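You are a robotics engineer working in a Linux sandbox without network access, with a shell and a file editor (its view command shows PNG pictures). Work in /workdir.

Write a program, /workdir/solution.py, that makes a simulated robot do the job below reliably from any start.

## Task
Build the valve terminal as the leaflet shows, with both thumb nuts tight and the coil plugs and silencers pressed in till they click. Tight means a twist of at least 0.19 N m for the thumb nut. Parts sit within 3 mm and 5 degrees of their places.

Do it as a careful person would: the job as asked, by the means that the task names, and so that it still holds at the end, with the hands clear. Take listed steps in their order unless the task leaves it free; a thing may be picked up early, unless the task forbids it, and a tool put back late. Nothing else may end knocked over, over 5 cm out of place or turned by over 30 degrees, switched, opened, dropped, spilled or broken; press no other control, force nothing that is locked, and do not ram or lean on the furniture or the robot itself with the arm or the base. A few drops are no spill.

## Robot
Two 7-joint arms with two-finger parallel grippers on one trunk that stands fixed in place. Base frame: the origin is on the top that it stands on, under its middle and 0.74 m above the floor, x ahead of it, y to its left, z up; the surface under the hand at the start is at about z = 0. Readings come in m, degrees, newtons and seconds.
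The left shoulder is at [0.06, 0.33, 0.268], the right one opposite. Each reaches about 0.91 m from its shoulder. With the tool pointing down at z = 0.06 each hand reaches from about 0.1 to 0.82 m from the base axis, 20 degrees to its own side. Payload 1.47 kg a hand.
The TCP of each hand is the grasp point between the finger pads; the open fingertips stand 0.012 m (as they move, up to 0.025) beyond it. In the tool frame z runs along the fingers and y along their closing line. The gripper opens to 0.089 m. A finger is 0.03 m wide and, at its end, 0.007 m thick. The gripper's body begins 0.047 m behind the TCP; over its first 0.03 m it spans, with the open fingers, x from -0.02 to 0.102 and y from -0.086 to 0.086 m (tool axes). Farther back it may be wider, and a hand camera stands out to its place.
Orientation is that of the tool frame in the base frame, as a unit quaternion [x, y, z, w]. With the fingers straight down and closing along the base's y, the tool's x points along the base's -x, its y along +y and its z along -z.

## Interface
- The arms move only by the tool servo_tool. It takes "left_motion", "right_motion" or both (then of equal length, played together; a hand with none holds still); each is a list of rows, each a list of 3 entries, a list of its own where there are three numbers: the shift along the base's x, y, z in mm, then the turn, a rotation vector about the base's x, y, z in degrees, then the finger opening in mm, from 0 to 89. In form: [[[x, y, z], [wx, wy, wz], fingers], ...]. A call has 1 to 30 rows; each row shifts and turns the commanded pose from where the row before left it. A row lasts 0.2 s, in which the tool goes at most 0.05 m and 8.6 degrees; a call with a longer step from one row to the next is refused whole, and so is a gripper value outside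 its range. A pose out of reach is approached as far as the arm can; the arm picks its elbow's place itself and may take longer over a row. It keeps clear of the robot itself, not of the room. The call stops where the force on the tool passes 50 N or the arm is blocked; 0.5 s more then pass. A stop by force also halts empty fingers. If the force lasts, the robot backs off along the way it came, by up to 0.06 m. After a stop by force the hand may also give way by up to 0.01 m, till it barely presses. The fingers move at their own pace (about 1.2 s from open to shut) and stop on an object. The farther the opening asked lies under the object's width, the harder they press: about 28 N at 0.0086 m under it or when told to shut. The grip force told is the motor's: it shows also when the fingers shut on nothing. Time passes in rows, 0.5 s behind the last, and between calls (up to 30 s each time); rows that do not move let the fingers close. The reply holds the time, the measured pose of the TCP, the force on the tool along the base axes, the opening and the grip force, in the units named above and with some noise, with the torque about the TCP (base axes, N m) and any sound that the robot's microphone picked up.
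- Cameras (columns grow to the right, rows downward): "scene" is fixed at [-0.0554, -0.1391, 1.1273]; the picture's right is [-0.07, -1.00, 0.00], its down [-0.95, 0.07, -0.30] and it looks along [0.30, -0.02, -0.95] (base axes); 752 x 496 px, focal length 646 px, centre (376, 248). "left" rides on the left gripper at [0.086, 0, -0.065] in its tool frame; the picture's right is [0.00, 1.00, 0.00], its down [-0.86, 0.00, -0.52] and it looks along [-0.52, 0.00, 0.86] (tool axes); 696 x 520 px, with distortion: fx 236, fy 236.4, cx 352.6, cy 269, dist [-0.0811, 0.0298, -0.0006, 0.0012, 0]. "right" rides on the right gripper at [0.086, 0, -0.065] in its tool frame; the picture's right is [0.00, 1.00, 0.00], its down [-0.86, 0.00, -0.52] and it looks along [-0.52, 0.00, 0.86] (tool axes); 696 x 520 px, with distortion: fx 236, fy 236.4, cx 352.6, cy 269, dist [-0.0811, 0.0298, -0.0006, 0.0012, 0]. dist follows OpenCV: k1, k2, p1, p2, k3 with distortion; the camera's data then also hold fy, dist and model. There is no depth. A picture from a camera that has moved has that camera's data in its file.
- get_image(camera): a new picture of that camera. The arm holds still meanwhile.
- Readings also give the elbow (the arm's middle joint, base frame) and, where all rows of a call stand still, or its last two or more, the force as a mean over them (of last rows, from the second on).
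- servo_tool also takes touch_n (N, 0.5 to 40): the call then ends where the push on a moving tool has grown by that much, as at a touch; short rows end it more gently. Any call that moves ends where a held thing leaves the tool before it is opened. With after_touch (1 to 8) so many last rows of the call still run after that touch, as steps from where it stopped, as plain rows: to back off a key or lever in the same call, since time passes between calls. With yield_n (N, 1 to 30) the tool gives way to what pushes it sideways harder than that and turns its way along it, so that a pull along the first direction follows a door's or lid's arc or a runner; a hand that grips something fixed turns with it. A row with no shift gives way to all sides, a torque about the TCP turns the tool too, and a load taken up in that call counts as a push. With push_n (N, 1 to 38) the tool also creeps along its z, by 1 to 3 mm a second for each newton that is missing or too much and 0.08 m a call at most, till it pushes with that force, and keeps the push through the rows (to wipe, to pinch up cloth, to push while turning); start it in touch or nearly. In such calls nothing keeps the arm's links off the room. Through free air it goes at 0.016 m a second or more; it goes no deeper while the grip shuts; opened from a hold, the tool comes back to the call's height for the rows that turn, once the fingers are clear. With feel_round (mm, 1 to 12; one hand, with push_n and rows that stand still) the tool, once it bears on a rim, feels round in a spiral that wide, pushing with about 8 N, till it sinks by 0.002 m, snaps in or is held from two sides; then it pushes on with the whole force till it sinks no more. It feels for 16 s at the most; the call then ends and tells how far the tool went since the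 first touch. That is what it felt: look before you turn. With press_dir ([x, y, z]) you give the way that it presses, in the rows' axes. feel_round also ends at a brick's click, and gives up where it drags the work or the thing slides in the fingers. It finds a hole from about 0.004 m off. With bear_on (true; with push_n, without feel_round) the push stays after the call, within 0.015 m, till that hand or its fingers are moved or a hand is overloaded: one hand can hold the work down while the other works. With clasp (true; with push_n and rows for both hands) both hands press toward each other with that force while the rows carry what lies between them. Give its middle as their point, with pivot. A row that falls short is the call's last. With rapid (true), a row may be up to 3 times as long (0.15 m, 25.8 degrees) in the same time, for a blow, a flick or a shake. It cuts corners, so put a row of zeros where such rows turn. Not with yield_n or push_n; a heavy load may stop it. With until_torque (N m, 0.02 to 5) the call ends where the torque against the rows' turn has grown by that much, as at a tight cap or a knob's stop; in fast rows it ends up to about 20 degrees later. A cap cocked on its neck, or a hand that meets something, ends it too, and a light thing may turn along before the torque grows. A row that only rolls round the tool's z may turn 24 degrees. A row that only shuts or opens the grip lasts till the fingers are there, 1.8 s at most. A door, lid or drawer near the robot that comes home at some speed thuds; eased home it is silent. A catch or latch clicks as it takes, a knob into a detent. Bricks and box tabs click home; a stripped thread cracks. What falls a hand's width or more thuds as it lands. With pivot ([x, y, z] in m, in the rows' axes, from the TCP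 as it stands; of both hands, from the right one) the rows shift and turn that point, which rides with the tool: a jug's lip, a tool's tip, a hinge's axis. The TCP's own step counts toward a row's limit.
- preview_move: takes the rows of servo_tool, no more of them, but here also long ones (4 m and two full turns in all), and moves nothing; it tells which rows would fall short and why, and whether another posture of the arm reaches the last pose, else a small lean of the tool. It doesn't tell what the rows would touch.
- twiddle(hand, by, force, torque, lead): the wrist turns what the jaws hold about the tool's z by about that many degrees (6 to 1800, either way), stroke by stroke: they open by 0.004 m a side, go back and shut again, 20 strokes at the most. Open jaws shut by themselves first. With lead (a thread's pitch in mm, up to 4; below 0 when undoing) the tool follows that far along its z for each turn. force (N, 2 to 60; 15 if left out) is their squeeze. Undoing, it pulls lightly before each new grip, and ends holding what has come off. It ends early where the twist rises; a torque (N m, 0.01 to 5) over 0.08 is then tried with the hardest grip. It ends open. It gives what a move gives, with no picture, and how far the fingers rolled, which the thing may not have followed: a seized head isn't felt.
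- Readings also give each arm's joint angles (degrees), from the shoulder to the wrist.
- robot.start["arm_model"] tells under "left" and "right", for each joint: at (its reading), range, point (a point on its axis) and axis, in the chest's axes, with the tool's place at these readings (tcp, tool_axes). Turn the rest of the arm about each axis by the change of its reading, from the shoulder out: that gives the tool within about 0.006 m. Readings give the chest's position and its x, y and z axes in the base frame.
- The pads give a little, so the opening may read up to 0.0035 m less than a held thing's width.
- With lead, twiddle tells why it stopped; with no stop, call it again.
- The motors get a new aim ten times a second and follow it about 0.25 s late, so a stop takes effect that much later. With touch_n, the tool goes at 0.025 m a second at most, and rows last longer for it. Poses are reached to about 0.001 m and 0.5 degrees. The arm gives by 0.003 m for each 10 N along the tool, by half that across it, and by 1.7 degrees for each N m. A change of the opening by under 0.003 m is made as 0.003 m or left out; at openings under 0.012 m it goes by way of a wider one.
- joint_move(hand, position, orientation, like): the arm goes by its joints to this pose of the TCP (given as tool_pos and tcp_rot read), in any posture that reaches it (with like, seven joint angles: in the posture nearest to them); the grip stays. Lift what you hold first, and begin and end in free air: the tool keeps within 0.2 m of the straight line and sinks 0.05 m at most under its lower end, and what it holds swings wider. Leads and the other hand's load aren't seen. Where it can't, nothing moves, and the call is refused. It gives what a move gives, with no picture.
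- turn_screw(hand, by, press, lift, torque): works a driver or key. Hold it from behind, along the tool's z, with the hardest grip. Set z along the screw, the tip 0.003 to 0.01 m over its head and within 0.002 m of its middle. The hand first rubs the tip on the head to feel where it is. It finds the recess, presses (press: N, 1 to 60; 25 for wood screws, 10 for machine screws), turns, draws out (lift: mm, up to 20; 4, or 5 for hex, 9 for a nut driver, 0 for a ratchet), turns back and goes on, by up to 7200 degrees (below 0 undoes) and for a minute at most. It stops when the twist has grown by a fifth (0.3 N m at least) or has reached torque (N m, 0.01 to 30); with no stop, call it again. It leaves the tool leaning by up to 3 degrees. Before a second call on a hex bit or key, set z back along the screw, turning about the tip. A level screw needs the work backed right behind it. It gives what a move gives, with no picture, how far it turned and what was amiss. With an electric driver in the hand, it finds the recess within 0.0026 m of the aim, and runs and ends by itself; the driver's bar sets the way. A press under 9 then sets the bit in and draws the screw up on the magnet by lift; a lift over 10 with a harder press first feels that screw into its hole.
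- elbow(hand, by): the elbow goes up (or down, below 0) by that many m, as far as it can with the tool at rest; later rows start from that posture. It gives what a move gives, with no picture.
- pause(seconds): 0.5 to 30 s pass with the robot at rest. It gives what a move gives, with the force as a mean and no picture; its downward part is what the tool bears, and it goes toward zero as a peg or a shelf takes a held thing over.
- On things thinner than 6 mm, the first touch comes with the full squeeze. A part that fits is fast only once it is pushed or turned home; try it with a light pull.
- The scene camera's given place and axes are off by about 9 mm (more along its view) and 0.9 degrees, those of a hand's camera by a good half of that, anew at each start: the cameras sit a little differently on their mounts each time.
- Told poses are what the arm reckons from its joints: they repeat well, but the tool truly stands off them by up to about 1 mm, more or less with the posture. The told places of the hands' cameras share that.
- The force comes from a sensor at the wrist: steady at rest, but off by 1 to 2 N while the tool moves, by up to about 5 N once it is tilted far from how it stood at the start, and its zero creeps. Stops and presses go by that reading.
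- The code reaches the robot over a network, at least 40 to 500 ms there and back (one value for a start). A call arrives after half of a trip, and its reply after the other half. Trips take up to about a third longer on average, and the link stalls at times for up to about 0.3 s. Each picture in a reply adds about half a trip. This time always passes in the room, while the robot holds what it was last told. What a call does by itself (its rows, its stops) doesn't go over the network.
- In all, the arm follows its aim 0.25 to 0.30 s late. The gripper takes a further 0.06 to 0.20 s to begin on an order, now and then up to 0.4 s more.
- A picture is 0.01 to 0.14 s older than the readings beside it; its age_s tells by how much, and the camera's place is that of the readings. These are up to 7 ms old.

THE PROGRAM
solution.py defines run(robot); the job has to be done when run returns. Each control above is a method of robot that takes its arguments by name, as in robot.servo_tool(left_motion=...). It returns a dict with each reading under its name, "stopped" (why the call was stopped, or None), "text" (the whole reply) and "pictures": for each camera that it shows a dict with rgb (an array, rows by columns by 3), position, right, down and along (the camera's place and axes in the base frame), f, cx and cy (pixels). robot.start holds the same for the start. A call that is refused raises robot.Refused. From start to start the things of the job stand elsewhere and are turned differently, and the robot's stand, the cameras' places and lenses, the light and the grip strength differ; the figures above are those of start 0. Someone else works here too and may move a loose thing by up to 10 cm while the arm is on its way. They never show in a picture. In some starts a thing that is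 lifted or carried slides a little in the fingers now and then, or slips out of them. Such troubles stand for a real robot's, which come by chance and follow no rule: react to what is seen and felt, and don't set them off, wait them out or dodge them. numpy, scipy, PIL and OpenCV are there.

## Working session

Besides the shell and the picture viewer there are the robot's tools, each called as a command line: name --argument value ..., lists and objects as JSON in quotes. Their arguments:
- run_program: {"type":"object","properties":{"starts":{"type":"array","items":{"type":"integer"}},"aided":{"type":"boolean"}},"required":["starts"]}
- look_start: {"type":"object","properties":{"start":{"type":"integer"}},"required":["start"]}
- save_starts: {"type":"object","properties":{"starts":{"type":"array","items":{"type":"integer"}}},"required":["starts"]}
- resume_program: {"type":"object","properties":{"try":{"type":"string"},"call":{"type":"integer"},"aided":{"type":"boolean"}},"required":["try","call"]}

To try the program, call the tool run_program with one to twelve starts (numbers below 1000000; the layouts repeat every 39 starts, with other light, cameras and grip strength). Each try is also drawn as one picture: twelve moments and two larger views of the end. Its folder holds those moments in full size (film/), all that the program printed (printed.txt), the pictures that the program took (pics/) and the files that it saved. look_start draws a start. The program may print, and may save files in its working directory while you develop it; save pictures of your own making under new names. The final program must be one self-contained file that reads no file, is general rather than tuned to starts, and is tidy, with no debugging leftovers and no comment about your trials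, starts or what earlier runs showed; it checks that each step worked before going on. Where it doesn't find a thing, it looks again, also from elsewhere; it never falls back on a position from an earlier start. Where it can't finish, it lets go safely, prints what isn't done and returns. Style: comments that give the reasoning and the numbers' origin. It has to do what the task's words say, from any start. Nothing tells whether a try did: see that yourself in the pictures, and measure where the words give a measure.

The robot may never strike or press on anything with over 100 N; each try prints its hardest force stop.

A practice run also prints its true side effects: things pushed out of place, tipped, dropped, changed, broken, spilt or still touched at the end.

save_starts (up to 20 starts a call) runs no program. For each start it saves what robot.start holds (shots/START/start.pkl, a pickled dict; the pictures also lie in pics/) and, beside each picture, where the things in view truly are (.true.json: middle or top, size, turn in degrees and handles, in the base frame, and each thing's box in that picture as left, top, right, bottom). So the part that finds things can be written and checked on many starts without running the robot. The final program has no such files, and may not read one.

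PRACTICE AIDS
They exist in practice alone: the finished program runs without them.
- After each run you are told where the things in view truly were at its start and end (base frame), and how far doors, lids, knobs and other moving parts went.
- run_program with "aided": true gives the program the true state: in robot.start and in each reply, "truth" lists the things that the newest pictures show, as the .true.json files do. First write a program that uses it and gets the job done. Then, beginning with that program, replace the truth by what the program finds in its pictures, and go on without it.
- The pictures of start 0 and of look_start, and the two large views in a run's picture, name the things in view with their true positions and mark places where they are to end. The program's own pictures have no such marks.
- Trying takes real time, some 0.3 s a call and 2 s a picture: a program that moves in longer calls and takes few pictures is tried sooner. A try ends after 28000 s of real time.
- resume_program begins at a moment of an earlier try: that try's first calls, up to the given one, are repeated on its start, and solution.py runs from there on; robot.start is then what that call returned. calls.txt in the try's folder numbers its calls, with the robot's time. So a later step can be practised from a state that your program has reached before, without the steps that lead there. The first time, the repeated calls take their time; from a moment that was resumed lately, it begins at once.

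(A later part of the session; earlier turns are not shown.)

run_program --starts '[423,425,426,427,428,429,430,431,432,433,434,435]'

```text
start 423: the program ran to its end; ended at 2397 s after 1133 calls; force stops 0; side effects: none; picture: runs/043_start423/film.png
truly, at the start (base frame, m): solenoid valve middle [0.309, 0.391, 0.03], turned 179.0 degrees; solenoid valve middle [0.08, 0.118, 0.03], turned 55.0 degrees; solenoid valve middle [0.396, -0.007, 0.03], turned -55.0 degrees; solenoid valve middle [0.177, 0.343, 0.03], turned 19.0 degrees; blanking block middle [0.424, 0.265, 0.015], turned -176.0 degrees; clamp bar middle [0.231, 0.159, 0.005], turned -99.0 degrees; thumb nut middle [0.238, -0.136, 0.009], turned -127.0 degrees; thumb nut middle [0.128, -0.124, 0.009], turned -28.0 degrees; silencer middle [0.346, -0.298, 0.008], turned -38.0 degrees; silencer middle [0.188, -0.188, 0.008], turned 175.0 degrees; coil plug middle [0.38, 0.067, 0.009], turned -82.0 degrees; coil plug middle [0.352, -0.416, 0.009], turned 131.0 degrees; coil plug middle [0.272, -0.229, 0.009], turned -34.0 degrees; coil plug middle [0.034, -0.167, 0.009], turned -28.0 degrees; leaflet middle [0.575, 0.067, 0.133], turned -97.0 degrees; silencer holder middle [0.395, -0.27, 0.009], turned -90.0 degrees
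truly, at the end (base frame, m): solenoid valve middle [0.3, 0.092, 0.06], turned -90.0 degrees; solenoid valve middle [0.3, 0.056, 0.06], turned -90.0 degrees; solenoid valve middle [0.3, 0.02, 0.06], turned -90.0 degrees; solenoid valve middle [0.3, -0.052, 0.059], turned -90.0 degrees; blanking block middle [0.3, -0.016, 0.045], turned 90.0 degrees; clamp bar middle [0.289, 0.02, 0.065], turned -90.0 degrees; thumb nut middle [0.288, 0.142, 0.078], turned 164.0 degrees; thumb nut middle [0.288, -0.102, 0.078], turned 100.0 degrees; silencer middle [0.318, -0.135, 0.057], turned 27.0 degrees; silencer middle [0.318, 0.175, 0.057], turned -46.0 degrees; coil plug middle [0.316, 0.056, 0.096], turned 0.0 degrees; coil plug middle [0.316, -0.052, 0.095], turned -180.0 degrees; coil plug middle [0.316, 0.092, 0.096], turned -180.0 degrees; coil plug middle [0.316, 0.02, 0.095], turned 179.0 degrees
fitting the white valve in station 1: the hand did not get through (stopped in row 4 (left hand): the held thing left the tool)
fitting the white valve in station 3: the arm was stopped on its way
fitting the left thumb nut: the arm was stopped on its way
fitting the left thumb nut: the hand did not get through (stopped in row 4 (left hand): the held thing left the tool)
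fitting the right thumb nut: the thumb nut lies otherwise than it seemed
pressing in the coil plug in station 3: the coil plug is not seen on its place
fitting the right silencer: the hand did not get through (stopped in row 5 (left hand): the force on the tool changed by as much as was asked)

start 425: the program ran to its end; ended at 2052 s after 838 calls; force stops 0; side effects: none; picture: runs/043_start425/film.png
truly, at the start (base frame, m): solenoid valve middle [0.372, 0.311, 0.03], turned -15.0 degrees; solenoid valve middle [0.171, 0.217, 0.03], turned -36.0 degrees; solenoid valve middle [0.318, 0.175, 0.03], turned -23.0 degrees; solenoid valve middle [0.216, 0.031, 0.03], turned -86.0 degrees; blanking block middle [0.139, 0.112, 0.015], turned -140.0 degrees; clamp bar middle [0.212, -0.205, 0.005], turned -94.0 degrees; thumb nut middle [0.379, -0.301, 0.009], turned 13.0 degrees; thumb nut middle [0.221, -0.432, 0.009], turned 74.0 degrees; silencer middle [0.32, -0.393, 0.008], turned 8.0 degrees; silencer middle [0.307, -0.481, 0.008], turned -142.0 degrees; coil plug middle [0.123, -0.08, 0.009], turned 139.0 degrees; coil plug middle [0.269, -0.401, 0.009], turned -117.0 degrees; coil plug middle [0.223, -0.577, 0.009], turned -7.0 degrees; coil plug middle [0.256, -0.63, 0.009], turned 68.0 degrees; leaflet middle [0.545, -0.105, 0.133], turned -97.0 degrees
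truly, at the end (base frame, m): solenoid valve middle [0.3, -0.058, 0.06], turned -90.0 degrees; solenoid valve middle [0.3, -0.202, 0.059], turned -90.0 degrees; solenoid valve middle [0.3, -0.13, 0.06], turned -90.0 degrees; solenoid valve middle [0.3, -0.094, 0.06], turned -89.0 degrees; blanking block middle [0.3, -0.166, 0.045], turned -90.0 degrees; clamp bar middle [0.288, -0.13, 0.065], turned -90.0 degrees; thumb nut middle [0.288, -0.008, 0.079], turned 122.0 degrees; thumb nut middle [0.288, -0.252, 0.078], turned 45.0 degrees; silencer middle [0.318, -0.285, 0.057], turned -138.0 degrees; silencer middle [0.318, 0.025, 0.057], turned 138.0 degrees; coil plug middle [0.316, -0.202, 0.095], turned 90.0 degrees; coil plug middle [0.316, -0.13, 0.095], turned 0.0 degrees; coil plug middle [0.316, -0.058, 0.096], turned 0.0 degrees; coil plug middle [0.316, -0.094, 0.096], turned 0.0 degrees
fitting the white valve in station 3: the hand did not get through (stopped in row 1 (left hand): the held thing left the tool)
fitting the right thumb nut: the hand did not get through (stopped in row 4 (left hand): the held thing left the tool)
fitting the coil plug in station 5: the arm was stopped on its way
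fitting the left silencer: the arm was stopped on its way
fitting the right silencer: the hand did not get through (stopped in row 4 (right hand): the held thing left the tool)

start 426: the program ran to its end; ended at 1554 s after 748 calls; force stops 0; side effects: none; picture: runs/043_start426/film.png
truly, at the start (base frame, m): solenoid valve middle [0.208, -0.065, 0.03], turned -136.0 degrees; solenoid valve middle [0.083, 0.13, 0.03], turned -11.0 degrees; solenoid valve middle [0.39, 0.254, 0.03], turned 113.0 degrees; solenoid valve middle [0.478, 0.21, 0.03], turned -115.0 degrees; blanking block middle [0.381, -0.082, 0.015], turned -60.0 degrees; clamp bar middle [0.094, -0.251, 0.005], turned 2.0 degrees; thumb nut middle [0.52, -0.477, 0.009], turned 149.0 degrees; thumb nut middle [0.338, -0.548, 0.009], turned 146.0 degrees; silencer middle [0.271, -0.421, 0.008], turned -138.0 degrees; silencer middle [0.276, -0.513, 0.008], turned -105.0 degrees; coil plug middle [0.368, -0.229, 0.009], turned 17.0 degrees; coil plug middle [0.078, -0.474, 0.009], turned -90.0 degrees; coil plug middle [0.389, -0.175, 0.009], turned 3.0 degrees; coil plug middle [0.206, -0.609, 0.009], turned 161.0 degrees; leaflet middle [0.544, -0.066, 0.133], turned -90.0 degrees
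truly, at the end (base frame, m): solenoid valve middle [0.3, -0.058, 0.06], turned -90.0 degrees; solenoid valve middle [0.3, -0.202, 0.06], turned -90.0 degrees; solenoid valve middle [0.3, -0.13, 0.06], turned -90.0 degrees; solenoid valve middle [0.3, -0.094, 0.06], turned -90.0 degrees; blanking block middle [0.3, -0.166, 0.045], turned 90.0 degrees; clamp bar middle [0.289, -0.129, 0.065], turned 90.0 degrees; thumb nut middle [0.288, -0.008, 0.078], turned -178.0 degrees; thumb nut middle [0.288, -0.252, 0.078], turned -115.0 degrees; silencer middle [0.318, -0.285, 0.057], turned -4.0 degrees; silencer middle [0.318, 0.025, 0.057], turned 151.0 degrees; coil plug middle [0.316, -0.202, 0.095], turned 0.0 degrees; coil plug middle [0.316, -0.094, 0.096], turned -88.0 degrees; coil plug middle [0.316, -0.058, 0.096], turned -1.0 degrees; coil plug middle [0.316, -0.13, 0.095], turned -1.0 degrees

start 427: the program ran to its end; ended at 1024 s after 383 calls; force stops 0; side effects: none; picture: runs/043_start427/film.png
truly, at the start (base frame, m): solenoid valve middle [0.379, 0.061, 0.03], turned -179.0 degrees; solenoid valve middle [0.195, 0.376, 0.03], turned 67.0 degrees; solenoid valve middle [0.166, 0.446, 0.03], turned 169.0 degrees; solenoid valve middle [0.349, 0.523, 0.03], turned 135.0 degrees; blanking block middle [0.423, 0.475, 0.015], turned -20.0 degrees; clamp bar middle [0.234, 0.162, 0.005], turned 85.0 degrees; thumb nut middle [0.472, -0.2, 0.009], turned -31.0 degrees; thumb nut middle [0.28, -0.255, 0.009], turned -88.0 degrees; silencer middle [0.539, -0.111, 0.008], turned -43.0 degrees; silencer middle [0.411, -0.026, 0.008], turned 81.0 degrees; coil plug middle [0.263, -0.195, 0.009], turned 52.0 degrees; coil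 plug middle [0.171, -0.008, 0.009], turned -22.0 degrees; coil plug middle [0.131, -0.147, 0.009], turned 87.0 degrees; coil plug middle [0.305, -0.096, 0.009], turned -113.0 degrees; leaflet middle [0.558, 0.155, 0.133], turned -89.0 degrees; silencer holder middle [0.395, -0.12, 0.009], turned -90.0 degrees
truly, at the end (base frame, m): solenoid valve middle [0.3, 0.242, 0.06], turned -90.0 degrees; solenoid valve middle [0.3, 0.098, 0.06], turned -90.0 degrees; solenoid valve middle [0.3, 0.17, 0.06], turned -89.0 degrees; solenoid valve middle [0.3, 0.206, 0.06], turned -90.0 degrees; blanking block middle [0.3, 0.134, 0.045], turned -90.0 degrees; clamp bar middle [0.189, 0.245, 0.005], turned 85.0 degrees; thumb nut middle [0.472, -0.2, 0.009], turned -31.0 degrees; thumb nut middle [0.28, -0.255, 0.009], turned -88.0 degrees; silencer middle [0.539, -0.111, 0.008], turned -43.0 degrees; silencer middle [0.411, -0.026, 0.008], turned 81.0 degrees; coil plug middle [0.263, -0.195, 0.009], turned 52.0 degrees; coil plug middle [0.171, -0.008, 0.009], turned -22.0 degrees; coil plug middle [0.131, -0.147, 0.009], turned 87.0 degrees; coil plug middle [0.305, -0.096, 0.009], turned -113.0 degrees; sensor carton middle [0.245, -0.8, 0.009], turned -6.0 degrees
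fitting the blue valve in station 2: the hand did not get through (stopped in row 1 (left hand): the held thing left the tool)
fitting the clamp bar: there is no way to get the clamp bar to its place
fitting the clamp bar: there is no way to get the clamp bar to its place
fitting the clamp bar: there is no way to get the clamp bar to its place
fitting the clamp bar: there is no way to get the clamp bar to its place
fitting the clamp bar: there is no way to get the clamp bar to its place
fitting the clamp bar: there is no way to get the clamp bar to its place
fitting the clamp bar: there is no way to get the clamp bar to its place
Stopped: fitting the clamp bar does not succeed. Not done: fitting the clamp bar, fitting the left thumb nut, running down the left thumb nut, fitting the right thumb nut, running down the right thumb nut, tightening the right thumb nut, tightening the left thumb nut, retightening the right thumb nut, fitting the coil plug in station 1, pressing in the coil plug in station 1, fitting the coil plug in station 2, pressing in the coil plug in station 2, fitting the coil plug in station 3, pressing in the coil plug in station 3, fitting the coil plug in station 5, pressing in the coil plug in station 5, fitting the left silencer, pressing in the left silencer, fitting the right silencer, pressing in the right silencer.

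start 428: the program ran to its end; ended at 1835 s after 783 calls; force stops 0; side effects: none; picture: runs/043_start428/film.png
truly, at the start (base frame, m): solenoid valve middle [0.131, 0.111, 0.03], turned 10.0 degrees; solenoid valve middle [0.062, 0.203, 0.03], turned -108.0 degrees; solenoid valve middle [0.156, 0.454, 0.03], turned 73.0 degrees; solenoid valve middle [0.309, 0.411, 0.03], turned -87.0 degrees; blanking block middle [0.302, 0.531, 0.015], turned 1.0 degrees; clamp bar middle [0.224, 0.115, 0.005], turned -92.0 degrees; thumb nut middle [0.168, 0.044, 0.009], turned -22.0 degrees; thumb nut middle [0.164, -0.287, 0.009], turned 88.0 degrees; silencer middle [0.286, -0.25, 0.008], turned -82.0 degrees; silencer middle [0.228, -0.075, 0.008], turned 23.0 degrees; coil plug middle [0.57, -0.127, 0.009], turned -127.0 degrees; coil plug middle [0.582, -0.204, 0.009], turned -77.0 degrees; coil plug middle [0.348, -0.153, 0.009], turned 16.0 degrees; coil plug middle [0.218, -0.232, 0.009], turned -177.0 degrees; leaflet middle [0.489, 0.138, 0.133], turned -93.0 degrees; silencer holder middle [0.395, -0.22, 0.009], turned -90.0 degrees
truly, at the end (base frame, m): solenoid valve middle [0.3, 0.142, 0.06], turned -90.0 degrees; solenoid valve middle [0.3, 0.106, 0.06], turned -90.0 degrees; solenoid valve middle [0.3, 0.07, 0.06], turned -90.0 degrees; solenoid valve middle [0.3, -0.002, 0.06], turned -90.0 degrees; blanking block middle [0.3, 0.034, 0.045], turned 90.0 degrees; clamp bar middle [0.289, 0.071, 0.065], turned -90.0 degrees; thumb nut middle [0.288, 0.192, 0.078], turned 65.0 degrees; thumb nut middle [0.288, -0.052, 0.078], turned -110.0 degrees; silencer middle [0.318, -0.085, 0.057], turned -75.0 degrees; silencer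 middle [0.318, 0.225, 0.057], turned -80.0 degrees; coil plug middle [0.316, 0.106, 0.095], turned -179.0 degrees; coil plug middle [0.316, 0.142, 0.096], turned -180.0 degrees; coil plug middle [0.316, 0.07, 0.095], turned 180.0 degrees; coil plug middle [0.316, -0.002, 0.095], turned -179.0 degrees

start 429: the program ran to its end; ended at 1727 s after 819 calls; force stops 0; side effects: none; picture: runs/043_start429/film.png
truly, at the start (base frame, m): solenoid valve middle [0.4, 0.081, 0.03], turned -77.0 degrees; solenoid valve middle [0.224, -0.057, 0.03], turned -113.0 degrees; solenoid valve middle [0.248, 0.045, 0.03], turned 156.0 degrees; solenoid valve middle [0.373, 0.223, 0.03], turned 147.0 degrees; blanking block middle [0.409, -0.141, 0.015], turned 11.0 degrees; clamp bar middle [0.16, -0.523, 0.005], turned -57.0 degrees; thumb nut middle [0.187, -0.212, 0.009], turned 8.0 degrees; thumb nut middle [0.364, -0.296, 0.009], turned 127.0 degrees; silencer middle [0.186, -0.337, 0.008], turned 114.0 degrees; silencer middle [0.319, -0.551, 0.008], turned 54.0 degrees; coil plug middle [0.412, -0.633, 0.009], turned -131.0 degrees; coil plug middle [0.387, -0.2, 0.009], turned 7.0 degrees; coil plug middle [0.328, -0.456, 0.009], turned 47.0 degrees; coil plug middle [0.332, -0.708, 0.009], turned -95.0 degrees; leaflet middle [0.572, -0.308, 0.133], turned -83.0 degrees
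truly, at the end (base frame, m): solenoid valve middle [0.3, -0.158, 0.06], turned -90.0 degrees; solenoid valve middle [0.3, -0.302, 0.059], turned -90.0 degrees; solenoid valve middle [0.3, -0.23, 0.06], turned -90.0 degrees; solenoid valve middle [0.3, -0.194, 0.06], turned -90.0 degrees; blanking block middle [0.3, -0.266, 0.045], turned -90.0 degrees; clamp bar middle [0.289, -0.229, 0.065], turned 90.0 degrees; thumb nut middle [0.288, -0.352, 0.078], turned 51.0 degrees; thumb nut middle [0.288, -0.108, 0.078], turned 40.0 degrees; silencer middle [0.318, -0.075, 0.057], turned 124.0 degrees; silencer middle [0.318, -0.385, 0.057], turned -118.0 degrees; coil plug middle [0.316, -0.158, 0.096], turned 90.0 degrees; coil plug middle [0.316, -0.194, 0.095], turned 0.0 degrees; coil plug middle [0.316, -0.23, 0.095], turned -1.0 degrees; coil plug middle [0.316, -0.302, 0.095], turned 2.0 degrees
fitting the blue valve in station 2: the arm was stopped on its way
fitting the clamp bar: the clamp bar is not between the fingers

start 430: the program ran to its end; ended at 1700 s after 745 calls; force stops 0; side effects: none; picture: runs/043_start430/film.png
truly, at the start (base frame, m): solenoid valve middle [0.395, 0.2, 0.03], turned -103.0 degrees; solenoid valve middle [0.178, 0.279, 0.03], turned 70.0 degrees; solenoid valve middle [0.256, 0.416, 0.03], turned 37.0 degrees; solenoid valve middle [0.273, 0.329, 0.03], turned -62.0 degrees; blanking block middle [0.308, 0.513, 0.015], turned 49.0 degrees; clamp bar middle [0.207, -0.031, 0.005], turned 81.0 degrees; thumb nut middle [0.238, -0.292, 0.009], turned 82.0 degrees; thumb nut middle [0.111, 0.13, 0.009], turned 84.0 degrees; silencer middle [0.377, 0.078, 0.008], turned 55.0 degrees; silencer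 middle [0.374, -0.308, 0.008], turned -142.0 degrees; coil plug middle [0.444, -0.185, 0.009], turned -97.0 degrees; coil plug middle [0.497, -0.207, 0.009], turned 65.0 degrees; coil plug middle [0.289, -0.236, 0.009], turned 48.0 degrees; coil plug middle [0.131, -0.168, 0.009], turned -73.0 degrees; leaflet middle [0.561, 0.102, 0.133], turned -84.0 degrees; silencer holder middle [0.395, -0.22, 0.009], turned -90.0 degrees
truly, at the end (base frame, m): solenoid valve middle [0.3, 0.142, 0.06], turned -90.0 degrees; solenoid valve middle [0.3, 0.106, 0.06], turned -90.0 degrees; solenoid valve middle [0.3, 0.07, 0.06], turned -90.0 degrees; solenoid valve middle [0.3, -0.002, 0.06], turned -90.0 degrees; blanking block middle [0.3, 0.034, 0.045], turned -90.0 degrees; clamp bar middle [0.289, 0.07, 0.065], turned 90.0 degrees; thumb nut middle [0.288, -0.052, 0.078], turned 65.0 degrees; thumb nut middle [0.288, 0.192, 0.078], turned 172.0 degrees; silencer middle [0.318, 0.225, 0.057], turned -22.0 degrees; silencer middle [0.318, -0.085, 0.057], turned 11.0 degrees; coil plug middle [0.316, 0.106, 0.095], turned 180.0 degrees; coil plug middle [0.316, -0.002, 0.095], turned 1.0 degrees; coil plug middle [0.316, 0.142, 0.096], turned 2.0 degrees; coil plug middle [0.316, 0.07, 0.095], turned 0.0 degrees
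fitting the clamp bar: the hand did not get through (stopped in row 6 (left hand): the force on the tool changed by as much as was asked)
fitting the right thumb nut: the thumb nut lies otherwise than it seemed

start 431: the program ran to its end; ended at 1714 s after 707 calls; force stops 0; side effects: none; picture: runs/043_start431/film.png
truly, at the start (base frame, m): solenoid valve middle [0.256, 0.549, 0.03], turned 166.0 degrees; solenoid valve middle [0.23, 0.259, 0.03], turned -152.0 degrees; solenoid valve middle [0.336, 0.418, 0.03], turned -169.0 degrees; solenoid valve middle [0.374, 0.152, 0.03], turned 118.0 degrees; blanking block middle [0.398, 0.445, 0.015], turned -15.0 degrees; clamp bar middle [0.228, 0.06, 0.005], turned -95.0 degrees; thumb nut middle [0.334, -0.217, 0.009], turned -83.0 degrees; thumb nut middle [0.169, -0.023, 0.009], turned 47.0 degrees; silencer middle [0.136, -0.08, 0.008], turned 139.0 degrees; silencer middle [0.178, -0.22, 0.008], turned 54.0 degrees; coil plug middle [0.171, 0.15, 0.009], turned -20.0 degrees; coil plug middle [0.273, -0.213, 0.009], turned -163.0 degrees; coil plug middle [0.274, -0.154, 0.009], turned 110.0 degrees; coil plug middle [0.381, -0.09, 0.009], turned -110.0 degrees; leaflet middle [0.559, 0.151, 0.133], turned -95.0 degrees; silencer holder middle [0.395, -0.22, 0.009], turned -90.0 degrees
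truly, at the end (base frame, m): solenoid valve middle [0.3, 0.142, 0.06], turned -90.0 degrees; solenoid valve middle [0.3, -0.002, 0.06], turned -90.0 degrees; solenoid valve middle [0.3, 0.07, 0.06], turned -90.0 degrees; solenoid valve middle [0.3, 0.106, 0.06], turned -90.0 degrees; blanking block middle [0.3, 0.034, 0.045], turned 90.0 degrees; clamp bar middle [0.289, 0.07, 0.065], turned -90.0 degrees; thumb nut middle [0.288, -0.052, 0.078], turned 43.0 degrees; thumb nut middle [0.288, 0.192, 0.078], turned 141.0 degrees; silencer middle [0.318, -0.085, 0.057], turned -11.0 degrees; silencer middle [0.318, 0.225, 0.057], turned 94.0 degrees; coil plug middle [0.316, 0.106, 0.095], turned 179.0 degrees; coil plug middle [0.316, -0.002, 0.095], turned -1.0 degrees; coil plug middle [0.316, 0.07, 0.095], turned 0.0 degrees; coil plug middle [0.316, 0.142, 0.096], turned 179.0 degrees

start 432: the program ran to its end; ended at 1744 s after 778 calls; force stops 0; side effects: none; picture: runs/043_start432/film.png
truly, at the start (base frame, m): solenoid valve middle [0.301, 0.28, 0.03], turned 109.0 degrees; solenoid valve middle [0.295, 0.441, 0.03], turned -89.0 degrees; solenoid valve middle [0.093, 0.172, 0.03], turned -2.0 degrees; solenoid valve middle [0.302, 0.371, 0.03], turned -76.0 degrees; blanking block middle [0.207, 0.401, 0.015], turned -155.0 degrees; clamp bar middle [0.239, 0.142, 0.005], turned -91.0 degrees; thumb nut middle [0.104, -0.001, 0.009], turned 83.0 degrees; thumb nut middle [0.227, -0.025, 0.009], turned -75.0 degrees; silencer middle [0.163, 0.147, 0.008], turned 101.0 degrees; silencer middle [0.352, -0.418, 0.008], turned -99.0 degrees; coil plug middle [0.216, -0.259, 0.009], turned 53.0 degrees; coil plug middle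 [0.39, -0.122, 0.009], turned -68.0 degrees; coil plug middle [0.098, -0.057, 0.009], turned 63.0 degrees; coil plug middle [0.157, -0.247, 0.009], turned 121.0 degrees; leaflet middle [0.566, 0.068, 0.133], turned -82.0 degrees; silencer holder middle [0.395, -0.22, 0.009], turned -90.0 degrees
truly, at the end (base frame, m): solenoid valve middle [0.3, 0.142, 0.06], turned -90.0 degrees; solenoid valve middle [0.3, -0.002, 0.059], turned -90.0 degrees; solenoid valve middle [0.3, 0.07, 0.06], turned -90.0 degrees; solenoid valve middle [0.3, 0.106, 0.06], turned -90.0 degrees; blanking block middle [0.3, 0.034, 0.045], turned -90.0 degrees; clamp bar middle [0.289, 0.069, 0.065], turned 90.0 degrees; thumb nut middle [0.288, -0.052, 0.078], turned 133.0 degrees; silencer middle [0.318, -0.085, 0.057], turned 30.0 degrees; coil plug middle [0.316, 0.106, 0.095], turned -92.0 degrees; coil plug middle [0.316, 0.142, 0.096], turned -180.0 degrees; coil plug middle [0.316, -0.002, 0.095], turned 89.0 degrees; coil plug middle [0.316, 0.07, 0.095], turned 2.0 degrees

start 433: the program ran to its end; ended at 1864 s after 837 calls; force stops 0; side effects: none; picture: runs/043_start433/film.png
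truly, at the start (base frame, m): solenoid valve middle [0.152, 0.044, 0.03], turned 78.0 degrees; solenoid valve middle [0.208, 0.286, 0.03], turned 137.0 degrees; solenoid valve middle [0.176, 0.403, 0.03], turned -28.0 degrees; solenoid valve middle [0.442, 0.237, 0.03], turned 178.0 degrees; blanking block middle [0.31, 0.333, 0.015], turned 121.0 degrees; clamp bar middle [0.21, 0.05, 0.005], turned -89.0 degrees; thumb nut middle [0.236, -0.12, 0.009], turned -18.0 degrees; thumb nut middle [0.127, -0.141, 0.009], turned -137.0 degrees; silencer middle [0.184, -0.177, 0.008], turned -173.0 degrees; silencer middle [0.239, -0.001, 0.008], turned -90.0 degrees; coil plug middle [0.17, -0.246, 0.009], turned -120.0 degrees; coil plug middle [0.282, -0.298, 0.009], turned 13.0 degrees; coil plug middle [0.332, -0.431, 0.009], turned 82.0 degrees; coil plug middle [0.525, -0.357, 0.009], turned 175.0 degrees; leaflet middle [0.541, -0.067, 0.133], turned -90.0 degrees; silencer holder middle [0.395, -0.22, 0.009], turned -90.0 degrees
truly, at the end (base frame, m): solenoid valve middle [0.3, 0.142, 0.06], turned -90.0 degrees; solenoid valve middle [0.3, -0.002, 0.059], turned -90.0 degrees; solenoid valve middle [0.3, 0.07, 0.06], turned -90.0 degrees; solenoid valve middle [0.3, 0.106, 0.06], turned -90.0 degrees; blanking block middle [0.3, 0.034, 0.045], turned -90.0 degrees; clamp bar middle [0.289, 0.07, 0.065], turned -90.0 degrees; thumb nut middle [0.288, 0.192, 0.078], turned 25.0 degrees; thumb nut middle [0.288, -0.052, 0.078], turned 30.0 degrees; silencer middle [0.318, 0.225, 0.057], turned -26.0 degrees; silencer middle [0.318, -0.085, 0.057], turned -41.0 degrees; coil plug middle [0.316, 0.07, 0.095], turned 179.0 degrees; coil plug middle [0.316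, 0.106, 0.096], turned 1.0 degrees; coil plug middle [0.316, 0.142, 0.096], turned 3.0 degrees; coil plug middle [0.316, -0.002, 0.095], turned 179.0 degrees
making room: the hand did not get through (stopped in row 6 (left hand): the force on the tool changed by as much as was asked)
making room: the hand did not get through (stopped in row 6 (left hand): the force on the tool changed by as much as was asked)
making room: the hand did not get through (stopped in row 6 (right hand): the force on the tool changed by as much as was asked)
pressing in the coil plug in station 5: the coil plug is not seen on its place

start 434: the program ran to its end; ended at 1616 s after 734 calls; force stops 0; side effects: none; picture: runs/043_start434/film.png
truly, at the start (base frame, m): solenoid valve middle [0.171, -0.101, 0.03], turned 130.0 degrees; solenoid valve middle [0.249, 0.074, 0.03], turned -6.0 degrees; solenoid valve middle [0.066, -0.088, 0.03], turned -15.0 degrees; solenoid valve middle [0.32, 0.007, 0.03], turned -11.0 degrees; blanking block middle [0.088, 0.129, 0.015], turned -178.0 degrees; clamp bar middle [0.362, -0.178, 0.005], turned 93.0 degrees; thumb nut middle [0.346, -0.671, 0.009], turned -161.0 degrees; silencer middle [0.568, -0.496, 0.008], turned -11.0 degrees; silencer middle [0.393, -0.383, 0.008], turned -47.0 degrees; coil plug middle [0.07, -0.587, 0.009], turned 122.0 degrees; coil plug middle [0.319, -0.473, 0.009], turned -17.0 degrees; coil plug middle [0.197, -0.724, 0.009], turned -176.0 degrees; coil plug middle [0.189, -0.381, 0.009], turned -8.0 degrees; leaflet middle [0.576, -0.223, 0.133], turned -83.0 degrees
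truly, at the end (base frame, m): solenoid valve middle [0.3, -0.158, 0.06], turned -90.0 degrees; solenoid valve middle [0.3, -0.302, 0.06], turned -90.0 degrees; solenoid valve middle [0.3, -0.23, 0.06], turned -90.0 degrees; solenoid valve middle [0.3, -0.194, 0.06], turned -90.0 degrees; blanking block middle [0.3, -0.266, 0.045], turned -90.0 degrees; clamp bar middle [0.289, -0.23, 0.065], turned 90.0 degrees; thumb nut middle [0.288, -0.108, 0.078], turned -66.0 degrees; thumb nut middle [0.288, -0.352, 0.078], turned -175.0 degrees; silencer middle [0.318, -0.385, 0.057], turned -109.0 degrees; silencer middle [0.318, -0.075, 0.057], turned 130.0 degrees; coil plug middle [0.316, -0.302, 0.095], turned 0.0 degrees; coil plug middle [0.316, -0.23, 0.095], turned -2.0 degrees; coil plug middle [0.316, -0.194, 0.096], turned 0.0 degrees; coil plug middle [0.316, -0.158, 0.096], turned 88.0 degrees
fitting the right thumb nut: the hand did not get through (out of reach)

start 435: the program ran to its end; ended at 1730 s after 839 calls; force stops 0; side effects: none; picture: runs/043_start435/film.png
truly, at the start (base frame, m): solenoid valve middle [0.304, 0.582, 0.03], turned -164.0 degrees; solenoid valve middle [0.265, 0.401, 0.03], turned -139.0 degrees; solenoid valve middle [0.422, 0.46, 0.03], turned -101.0 degrees; solenoid valve middle [0.177, 0.413, 0.03], turned -122.0 degrees; blanking block middle [0.154, 0.148, 0.015], turned 86.0 degrees; clamp bar middle [0.332, 0.174, 0.005], turned 80.0 degrees; thumb nut middle [0.329, -0.127, 0.009], turned -144.0 degrees; thumb nut middle [0.189, -0.218, 0.009], turned -33.0 degrees; silencer middle [0.289, -0.173, 0.008], turned -67.0 degrees; silencer middle [0.224, -0.351, 0.008], turned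 -97.0 degrees; coil plug middle [0.459, -0.365, 0.009], turned 76.0 degrees; coil plug middle [0.144, 0.03, 0.009], turned 175.0 degrees; coil plug middle [0.313, 0.006, 0.009], turned 133.0 degrees; leaflet middle [0.511, 0.078, 0.133], turned -100.0 degrees; silencer holder middle [0.345, -0.22, 0.009], turned -90.0 degrees
truly, at the end (base frame, m): solenoid valve middle [0.25, 0.07, 0.06], turned -90.0 degrees; solenoid valve middle [0.25, 0.106, 0.06], turned -90.0 degrees; solenoid valve middle [0.25, 0.142, 0.06], turned -91.0 degrees; solenoid valve middle [0.25, -0.002, 0.059], turned -90.0 degrees; blanking block middle [0.25, 0.034, 0.045], turned 90.0 degrees; clamp bar middle [0.239, 0.069, 0.065], turned -90.0 degrees; thumb nut middle [0.238, 0.192, 0.078], turned -18.0 degrees; thumb nut middle [0.238, -0.052, 0.078], turned 140.0 degrees; silencer middle [0.268, 0.225, 0.057], turned -4.0 degrees; silencer middle [0.054, -0.253, 0.008], turned -106.0 degrees; coil plug middle [0.266, -0.002, 0.095], turned -1.0 degrees; coil plug middle [0.266, 0.07, 0.095], turned 0.0 degrees; coil plug middle [0.266, 0.106, 0.096], turned -1.0 degrees; coil plug middle [0.266, 0.142, 0.096], turned -1.0 degrees
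fitting the blue valve in station 2: the hand did not get through (stopped in row 4 (right hand): the held thing left the tool)
fitting the right silencer: the arm was stopped on its way
fitting the right silencer: there is no way to get the silencer to its place
fitting the right silencer: there is no way to get the silencer to its place
fitting the right silencer: there is no way to get the silencer to its place
fitting the right silencer: there is no way to get the silencer to its place
fitting the right silencer: there is no way to get the silencer to its place
fitting the right silencer: there is no way to get the silencer to its place
fitting the right silencer: there is no way to get the silencer to its place
Stopped: fitting the right silencer does not succeed. Not done: fitting the right silencer, pressing in the right silencer.
```

```bash
cd /workdir; grep -n -i -B1 -A6 "plug" src/20_parts.py | head -80; cat src/60_plans.py
```

```text
39-                          rod(0, 0, 3, (17, 17.1), "black"), rod(0, 0, 3, (-0.1, 0), "black")])
40:PLUG = Shape("coil plug", [box((-8.85, 8.85), (-8.85, 8.85), (0, 21.9), "orange", 0.6), rod(0, 0, 5.2, (21.9, 27), "black", 0.8)])
41-STEM = 13.7
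42-SILENCER = Shape("silencer", [rod(0, 0, 2.9, (0, STEM), "light", 0.8), rod(0, 0, 8.4, (STEM, 20.4), "light", 0.3),
43-                              rod(0, 0, 7.7, (20.4, 35), "brown", 0.3), rod(0, 0, 7.2, (35, 49.5), "brown", 1.5)])
44-HOLDER = Shape("silencer holder", [box((-45, 45), (-16, 16), (0, 18), "dark", 0.5)], spacing=1.5)
45:SKYLINE = box((-83, 83), (-27, 27), (0, 109))  # the room on the manifold that the valves with their plugs come to take
46-
47-
48-def leaflet(pose, grown=0.0):
49-    """The leaflet as posed solids: its floor, the sheet that leans back from the floor's front, and the prop behind that."""
50-    floor = box((-210 - grown, 210 + grown), (-99.5, 99.5), (0, 1))
51-    sheet = box((-210 - grown, 210 + grown), (-grown, 4 + 2 * grown), (0, 304 + grown))
# ---------------------------------------------------------------- planning a part's way

# How an arm gets at a part: the part's pose as the grasp takes it, the opening of the fingers,
# the tool's pose in free air from which it comes down, and the arm's posture up there.
Access = namedtuple("Access", "pose opening hover joints cost")
Move = namedtuple("Move", "arm grasp pick place fits")
Drag = namedtuple("Drag", "arm access lift way cost")

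AWKWARD = 56.0  # a move that costs more is cramped enough to prefer putting the part down on the way
CRAMPED = 62.0  # a pick that costs more lies at the very end of what the robot allows
LIFT = 25.0  # the last stretch down to a part, and the first one up, is plumb
LOW_LIFT = 8.0  # under the trunk's plate there is no room for more
LEANS = ((0, LIFT), (25, LIFT), (45, LIFT), (60, LOW_LIFT))  # of the fingers in a drag, each with its lift
PICK_GAPS, RELEASE_GAPS = (10, 6, 3.5), (3, 2)


class Thing:
    """A part at a pose, with how sharply and how surely it was last seen there.

    One picture tells the pose of a part that lies flat on the table. One that may have fallen is unsure
    till it has been studied from several sides, which counts as sharper than any one picture.
    """

    def __init__(self, kind, pose):
        self.kind, self.pose = kind, pose
        self.fitted, self.height = False, 0.0  # whether it is on its place, and how high over its seat
        self.sharpness, self.trust, self.inspected, self.unsure = 0.0, 0.0, False, False

    @property
    def studied(self):
        return self.sharpness == np.inf

    def gap_to(self, pose):
        """How far the part's middle is shifted (mm), and the part turned (degrees), from a pose or one that looks like it."""
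        to_middle = shift(*self.kind.shape.middle)
        step = difference(pose @ to_middle, self.kind.twin_near(self.pose, pose) @ to_middle)
        return length(step[:3]), length(step[3:])

    @property
    def middle(self):
        return apply(self.pose, self.kind.shape.middle)

    @property
    def solids(self):
        return [(self.pose, solid) for solid in self.kind.shape.solids]

    @property
    def foot(self):
        """The points on which the part rests; where that is not the table, its tilt is less sure."""
        points = apply(self.pose, self.kind.shape.edge_points)
        lowest = points[:, 2].min()
        return points[points[:, 2] < lowest + (1 if lowest < 3 else 4)]

    def tops(self, along):
        """Places to press on: over the middle of the foot, and a fifth of its length from there either way along it."""
        reach = (self.foot - self.middle) @ along
        eyes = self.middle + 100 * Z + np.outer(np.interp((0.5, 0.3, 0.7), (0, 1), (reach.min(), reach.max())), along)
        return [eye - (depth - 1) * Z for eye in eyes if np.isfinite(depth := Obstacles(self.solids).cast(eye, -Z[None])[0][0])]


class Bench:
    """What is known to stand on the table, and the ways to move a part among it."""

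    def __init__(self, rig):
        self.rig, self.things = rig, []
        self.manifold = None
        self.fixtures = []  # posed solids besides the manifold: the leaflet, the wall and the side tables
        self.body = [(np.eye(4), solid) for solid in TRUNK + [solid for arm in rig.arms for solid in arm.chain.column]]
        self.barred = []  # arms with tool poses that turned out not to work
        self.dragged = []  # the places from which a part has been dragged, each with the way

    def solids(self, without=None):
        posed = self.fixtures + [solid for thing in self.things if thing is not without for solid in thing.solids]
        return posed + [(self.manifold, solid) for solid in MANIFOLD.solids if self.manifold is not None]

    def loose(self, kind):
        return [thing for thing in self.things if thing.kind is kind and not thing.fitted]

    def missing(self, kind):
        return sum(thing.kind is kind for thing in self.things) < kind.count

    def space(self, arm, without=None, parked=False, extra=()):
        other = self.rig.other(arm)
        return Space(arm, other, other.parking if parked else other.joints, self.solids(without) + list(extra))

    def send(self, arm, joints, opening=None):
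        """Takes an arm to a posture, with the other one out of its way."""
        other = self.rig.other(arm)
        if not other.parked:
            other.travel(other.parking, self.space(other))
        if opening is not None and abs(opening - arm.asked) > 0.5:
            arm.grip(opening)
        arm.travel(joints, self.space(arm))

    @contextlib.contextmanager
    def barring(self, arm, tool):
        """After a setback in this block, the arm is not sent to this pose of the tool again."""
        try:
            yield
        except Setback:
            self.barred.append((arm.side, tool))
            raise

    def access(self, arm, space, kind, grasp, poses, gaps, tries=3, lift=LIFT):
        """The cheapest way for an arm to get a grasp on to a part in one of some poses, or None.

        The gaps are what the fingers may stand open on each side of the part, the wider ones preferred.
        With no kind of part given, the poses are the tool's own.
        """
        tools, options = poses @ grasp.tool, []
        usable, doubt = space.for_hand(tools, hand_spheres(grasp.width)) > 0.4, np.zeros(len(tools))
        for side, tool in self.barred:
            if side == arm.side:  # where an arm has failed once, the other one has the better chance
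                apart = difference(np.broadcast_to(tool, tools.shape), tools)
                usable &= length(apart) > 20
                doubt += 15 * (length(apart[:, :3]) < 40)
        rows = np.flatnonzero(usable)
        for gap in gaps:
            if len(rows):
                spheres = hand_spheres(grasp.width + 2 * gap)
                way = np.array([raised(tools[rows], min(height, lift)) for height in (0, 6, 14, LIFT)])
                room = space.for_hand(way, spheres, -np.inf).min(0)
                cost = doubt[rows] + 2 * (gaps[0] - gap) + 3 * np.maximum(0, 7 - room)
                cost += np.maximum(0, 22 - space.body.clearance(carry(way, spheres)).min(0))
                options += [(c, row, grasp.width + 2 * gap) for c, row, r in zip(cost, rows, room) if r > 0.4]
                rows = rows[room < 7]
        # Worth trying first are the poses that lean the hand towards its shoulder and keep its roll joint free.
        outward = unit((tools[:, :3, 3] - arm.chain.shoulder) * (1, 1, 0))
        awkward = -10 * (outward * tools[:, :3, 2]).sum(1) + 20 * np.maximum(0, -(outward * tools[:, :3, 0]).sum(1) - 0.75)
        load, found = carry(inverse(grasp.tool), kind.spheres if kind else NO_LOAD), []
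        for cost, row, opening in sorted(options, key=lambda option: option[0] + awkward[option[1]])[:tries]:
            above, part = raised(tools[row], lift), Thing(kind, poses[row]).solids if kind else ()
            hover = next(space.ways_up(above, hand_spheres(opening), load, part), None)
            if posture := hover is not None and arm.reach([hover, above, tools[row]], space):
                found.append(Access(poses[row], opening, hover, posture.joints, cost + posture.cost))
        return min(found, key=lambda access: access.cost, default=None)

    def cost_at(self, thing, goal):
        """What it costs at least to have a hand at a part's goal with it: infinite where neither hand gets there."""
        ways = [self.access(arm, self.space(arm, thing, parked=True), thing.kind, grasp, goal @ thing.kind.twins, RELEASE_GAPS)
                for arm in self.rig.arms for grasp in thing.kind.fitting]
        return min((way.cost for way in ways if way), default=np.inf)

    def plan(self, thing, goal, put_downs=(0, 1, 2, 3)):
        """The first move of a part's way to its goal, on which it is put down as seldom as may be, of the numbers given."""
        kind, given = thing.kind, max(0, self.cost_at(thing, goal) - AWKWARD / 2)  # no put-down makes a cramped goal any easier
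        if given == np.inf:
            return None
        spaces = {arm: self.space(arm, thing, parked=True) for arm in self.rig.arms}
        # A part's way leads from stop to stop: "here", "goal", or a rest on an open spot of the table.
        stops = self.stops(thing)
        poses = {"here": thing.pose, "goal": goal, **stops}

        @functools.cache
        def access(arm, index, stop):
            gaps = RELEASE_GAPS if stop == "goal" else PICK_GAPS
            return self.access(arm, spaces[arm], kind, kind.grasps[index], poses[stop] @ kind.twins, gaps)

        def move(arm, index, start, end):
            if access(arm, index, start) and access(arm, index, end):
                return Move(arm, kind.grasps[index], access(arm, index, start), access(arm, index, end), end == "goal")
            return None

        @functools.cache
        def onward(start, count, limit):
            """The first move of a way with so many put-downs, on which only the first pick may cost more than the limit."""
            if not count:
                moves = [move(arm, index, start, "goal") for arm in spaces for index in range(len(kind.fitting))]
                return min((each for each in moves if each and move_cost(each) < limit + given), key=move_cost, default=None)
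            useful = kind.holds & (kind.turns_needed < count)[:, None]
            picks = [(kind.grasps[index].cost + pick.cost, arm, index) for arm in spaces for index in np.flatnonzero(useful.any(0))
                     if (pick := access(arm, index, start)) and (start == "here" or pick.cost < limit / 2)]
            for _, arm, index in sorted(picks, key=lambda pick: pick[0])[:4]:
                for end in stops:
                    first = useful[end[0], index] and move(arm, index, start, end)
                    if first and first.place.cost + swing(first) < limit / 2 and onward(end, count - 1, limit):
                        return first
            return None

        direct = onward("here", 0, np.inf) if 0 in put_downs else None
        if direct:
            staged = move_cost(direct) > AWKWARD + given and 1 in put_downs and onward("here", 1, AWKWARD)
            return staged if staged and move_cost(staged) + AWKWARD / 2 + given < move_cost(direct) else direct
        ways = (onward("here", count, limit) for count in put_downs if count for limit in (AWKWARD, 2 * AWKWARD))
        return next(filter(None, ways), None)

    def plan_drag(self, thing):
        """For a part that no grasp gets at, a way to slide it into the open with the shut fingertips on its top; or None."""
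        lengthwise = unit(max((thing.pose[:3, :3] * thing.kind.shape.bounds.half).T * (1, 1, 0), key=length))
        ways = np.array([apply(turn(22.5 * k * Z), far * lengthwise) for far in (20, 40, 70, 100) for k in range(16)])
        slides = np.array([[shift(*(share * way)) for share in np.linspace(0, 1, 9)] for way in ways])
        # A part lies in the open when the fingers have 30 mm round it and the hand, 95 mm higher up, has 120.
        posed, spheres = self.solids(thing) + self.body, carry(slides @ thing.pose, thing.kind.spheres)
        room = Obstacles(posed).clearance(spheres, 30)
        openness = 2 * room + Obstacles(posed + [(self.manifold, SKYLINE)]).clearance(spheres + (0, 0, 95, 0), 120)
        on_table = (np.abs(apply(inverse(self.manifold), thing.middle + ways) - TABLE.centre) < TABLE.half - 30)[:, :2].all(1)
        unhindered = (room >= np.minimum(room[:, :1] - 0.3, 4)).all(1)
        gain = on_table * unhindered * (openness[:, -1] - openness[:, 0] - 0.1 * length(ways))
        bearings, promise = unit(ways), np.ones(len(ways))
        for place, way in self.dragged:  # a way that has left the part where it was promises little
            promise *= 1 - 0.9 * (length(place - thing.middle) < 6) * (bearings @ unit(way) > 0.7)
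        # A round part rolls out from under fingertips that lean across its axis.
        rolling, foot = np.cross(thing.pose[:3, 2], Z) * (thing.kind in (THUMB, MUFFLER)), thing.foot
        spaces = {arm: (self.space(arm, parked=True), self.space(arm, thing, parked=True)) for arm in self.rig.arms}
        drags = []
        for top, (lean, lift), arm in itertools.product(thing.tops(lengthwise), LEANS, spaces):
            tools = shift(*top) @ touches(lean)
            tools = tools[np.abs(unit(tools[:, :2, 2]) @ rolling[:2]) < 0.8]
            space, without = spaces[arm]
            if not (access := self.access(arm, space, None, Grasp(np.eye(4), 0, 0), tools, (0,), tries=15, lift=lift)):
                continue
            # The part tips or rolls, and slides little, unless its foot reaches well ahead of the fingertips for its height.
            ahead = (((foot - top) @ bearings.T).max(0) / np.maximum(bearings @ bearings.T, 0.01)).min(1)
            steady = np.interp(ahead / top[2], (0.35, 1), (0.15, 1))
            # Pulled towards the hand, it stays within this arm's reach.
            worth = (gain > 3) * (gain - 0.5 * ways @ access.pose[:3, 2]) * steady * promise
            for k in np.argsort(-worth)[:12]:
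                path = slides[k] @ access.pose
                passable = gain[k] > 3 and without.for_hand(path, hand_spheres(0)).min() > 0.4
                if passable and arm.reach([access.hover, access.pose, path[-1]], space):
                    # Flat on the part, the fingertips hold it far better than with an edge.
                    drags.append(Drag(arm, access, lift, ways[k], access.cost + 0.6 * lean - 0.5 * worth[k]))
                    break
        return min(drags, key=lambda drag: drag.cost, default=None)

    def hemmed_in(self, thing, later):
        """Whether a hand would have no easy way to a part if these posed solids stood there as well."""
        kind, spaces = thing.kind, [(arm, self.space(arm, thing, parked=True, extra=later)) for arm in self.rig.arms]
        ways = (self.access(arm, space, kind, grasp, thing.pose @ kind.twins, PICK_GAPS)
                for grasp in kind.grasps for arm, space in spaces)
        return not any(access and access.cost < AWKWARD / 2 for access in ways)

    def lodgings(self, thing, move):
        """A few ways to put down a held part that cannot go where it was to: on open spots, lastly where it was taken from."""
        space, stops = self.space(move.arm, parked=True), self.stops(thing)
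        ways = (self.access(move.arm, space, thing.kind, move.grasp, stops[stop] @ thing.kind.twins, PICK_GAPS)
                for stop in sorted(stops, key=lambda stop: thing.kind.turns_needed[stop[0]]))
        return itertools.chain(itertools.islice((way for way in ways if way and way.cost < AWKWARD / 2), 2), [move.pick])

    def stops(self, thing):
        """A part's poses on open spots of the table, by its rest, the spot and its heading."""
        return {(order, tuple(spot), yaw): shift(*spot) @ turn((heading(self.manifold) + yaw) * Z) @ rest
                for spot in self.free_spots(thing) for yaw in (0, 180, 45, 225, 90, 270, 135, 315)
                for order, rest in enumerate(thing.kind.rests)}

    def free_spots(self, thing, count=5):
        """Open places on the table to put a part down, at an easy reach and not far from where it is."""
        grid = apply(self.manifold, np.array(list(itertools.product(range(-440, 441, 20), range(-260, 121, 20), [0]))))
        radius = length(thing.kind.shape.bounds.half[:2])
        probes = np.column_stack([grid + 10 * Z, np.full(len(grid), radius)])[:, None]
        room = Obstacles(self.solids(thing) + self.body).clearance(probes, 90)
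        reaches = np.array([length((grid - arm.chain.shoulder)[:, :2]) for arm in self.rig.arms])
        cost = 0.1 * length(grid - thing.middle) - room + 0.4 * np.maximum(0, np.abs(reaches - 480) - 110).sum(0)
        cost[(room < 15) | (length(grid - thing.middle) < 30)] = np.inf
        spots = []
        while len(spots) < count and np.isfinite(cost.min()):
            spots.append(grid[cost.argmin()])
            cost[length(grid - spots[-1]) < 90] = np.inf
        return spots


def swing(move):
    """The cost of the change of posture in a move; a large one cannot be made with the hand kept low."""
    return np.interp(length(move.pick.joints - move.place.joints), (0, 140, 400), (0, 3, 45))


def move_cost(move):
    return move.grasp.cost + move.pick.cost + move.place.cost + swing(move)
```

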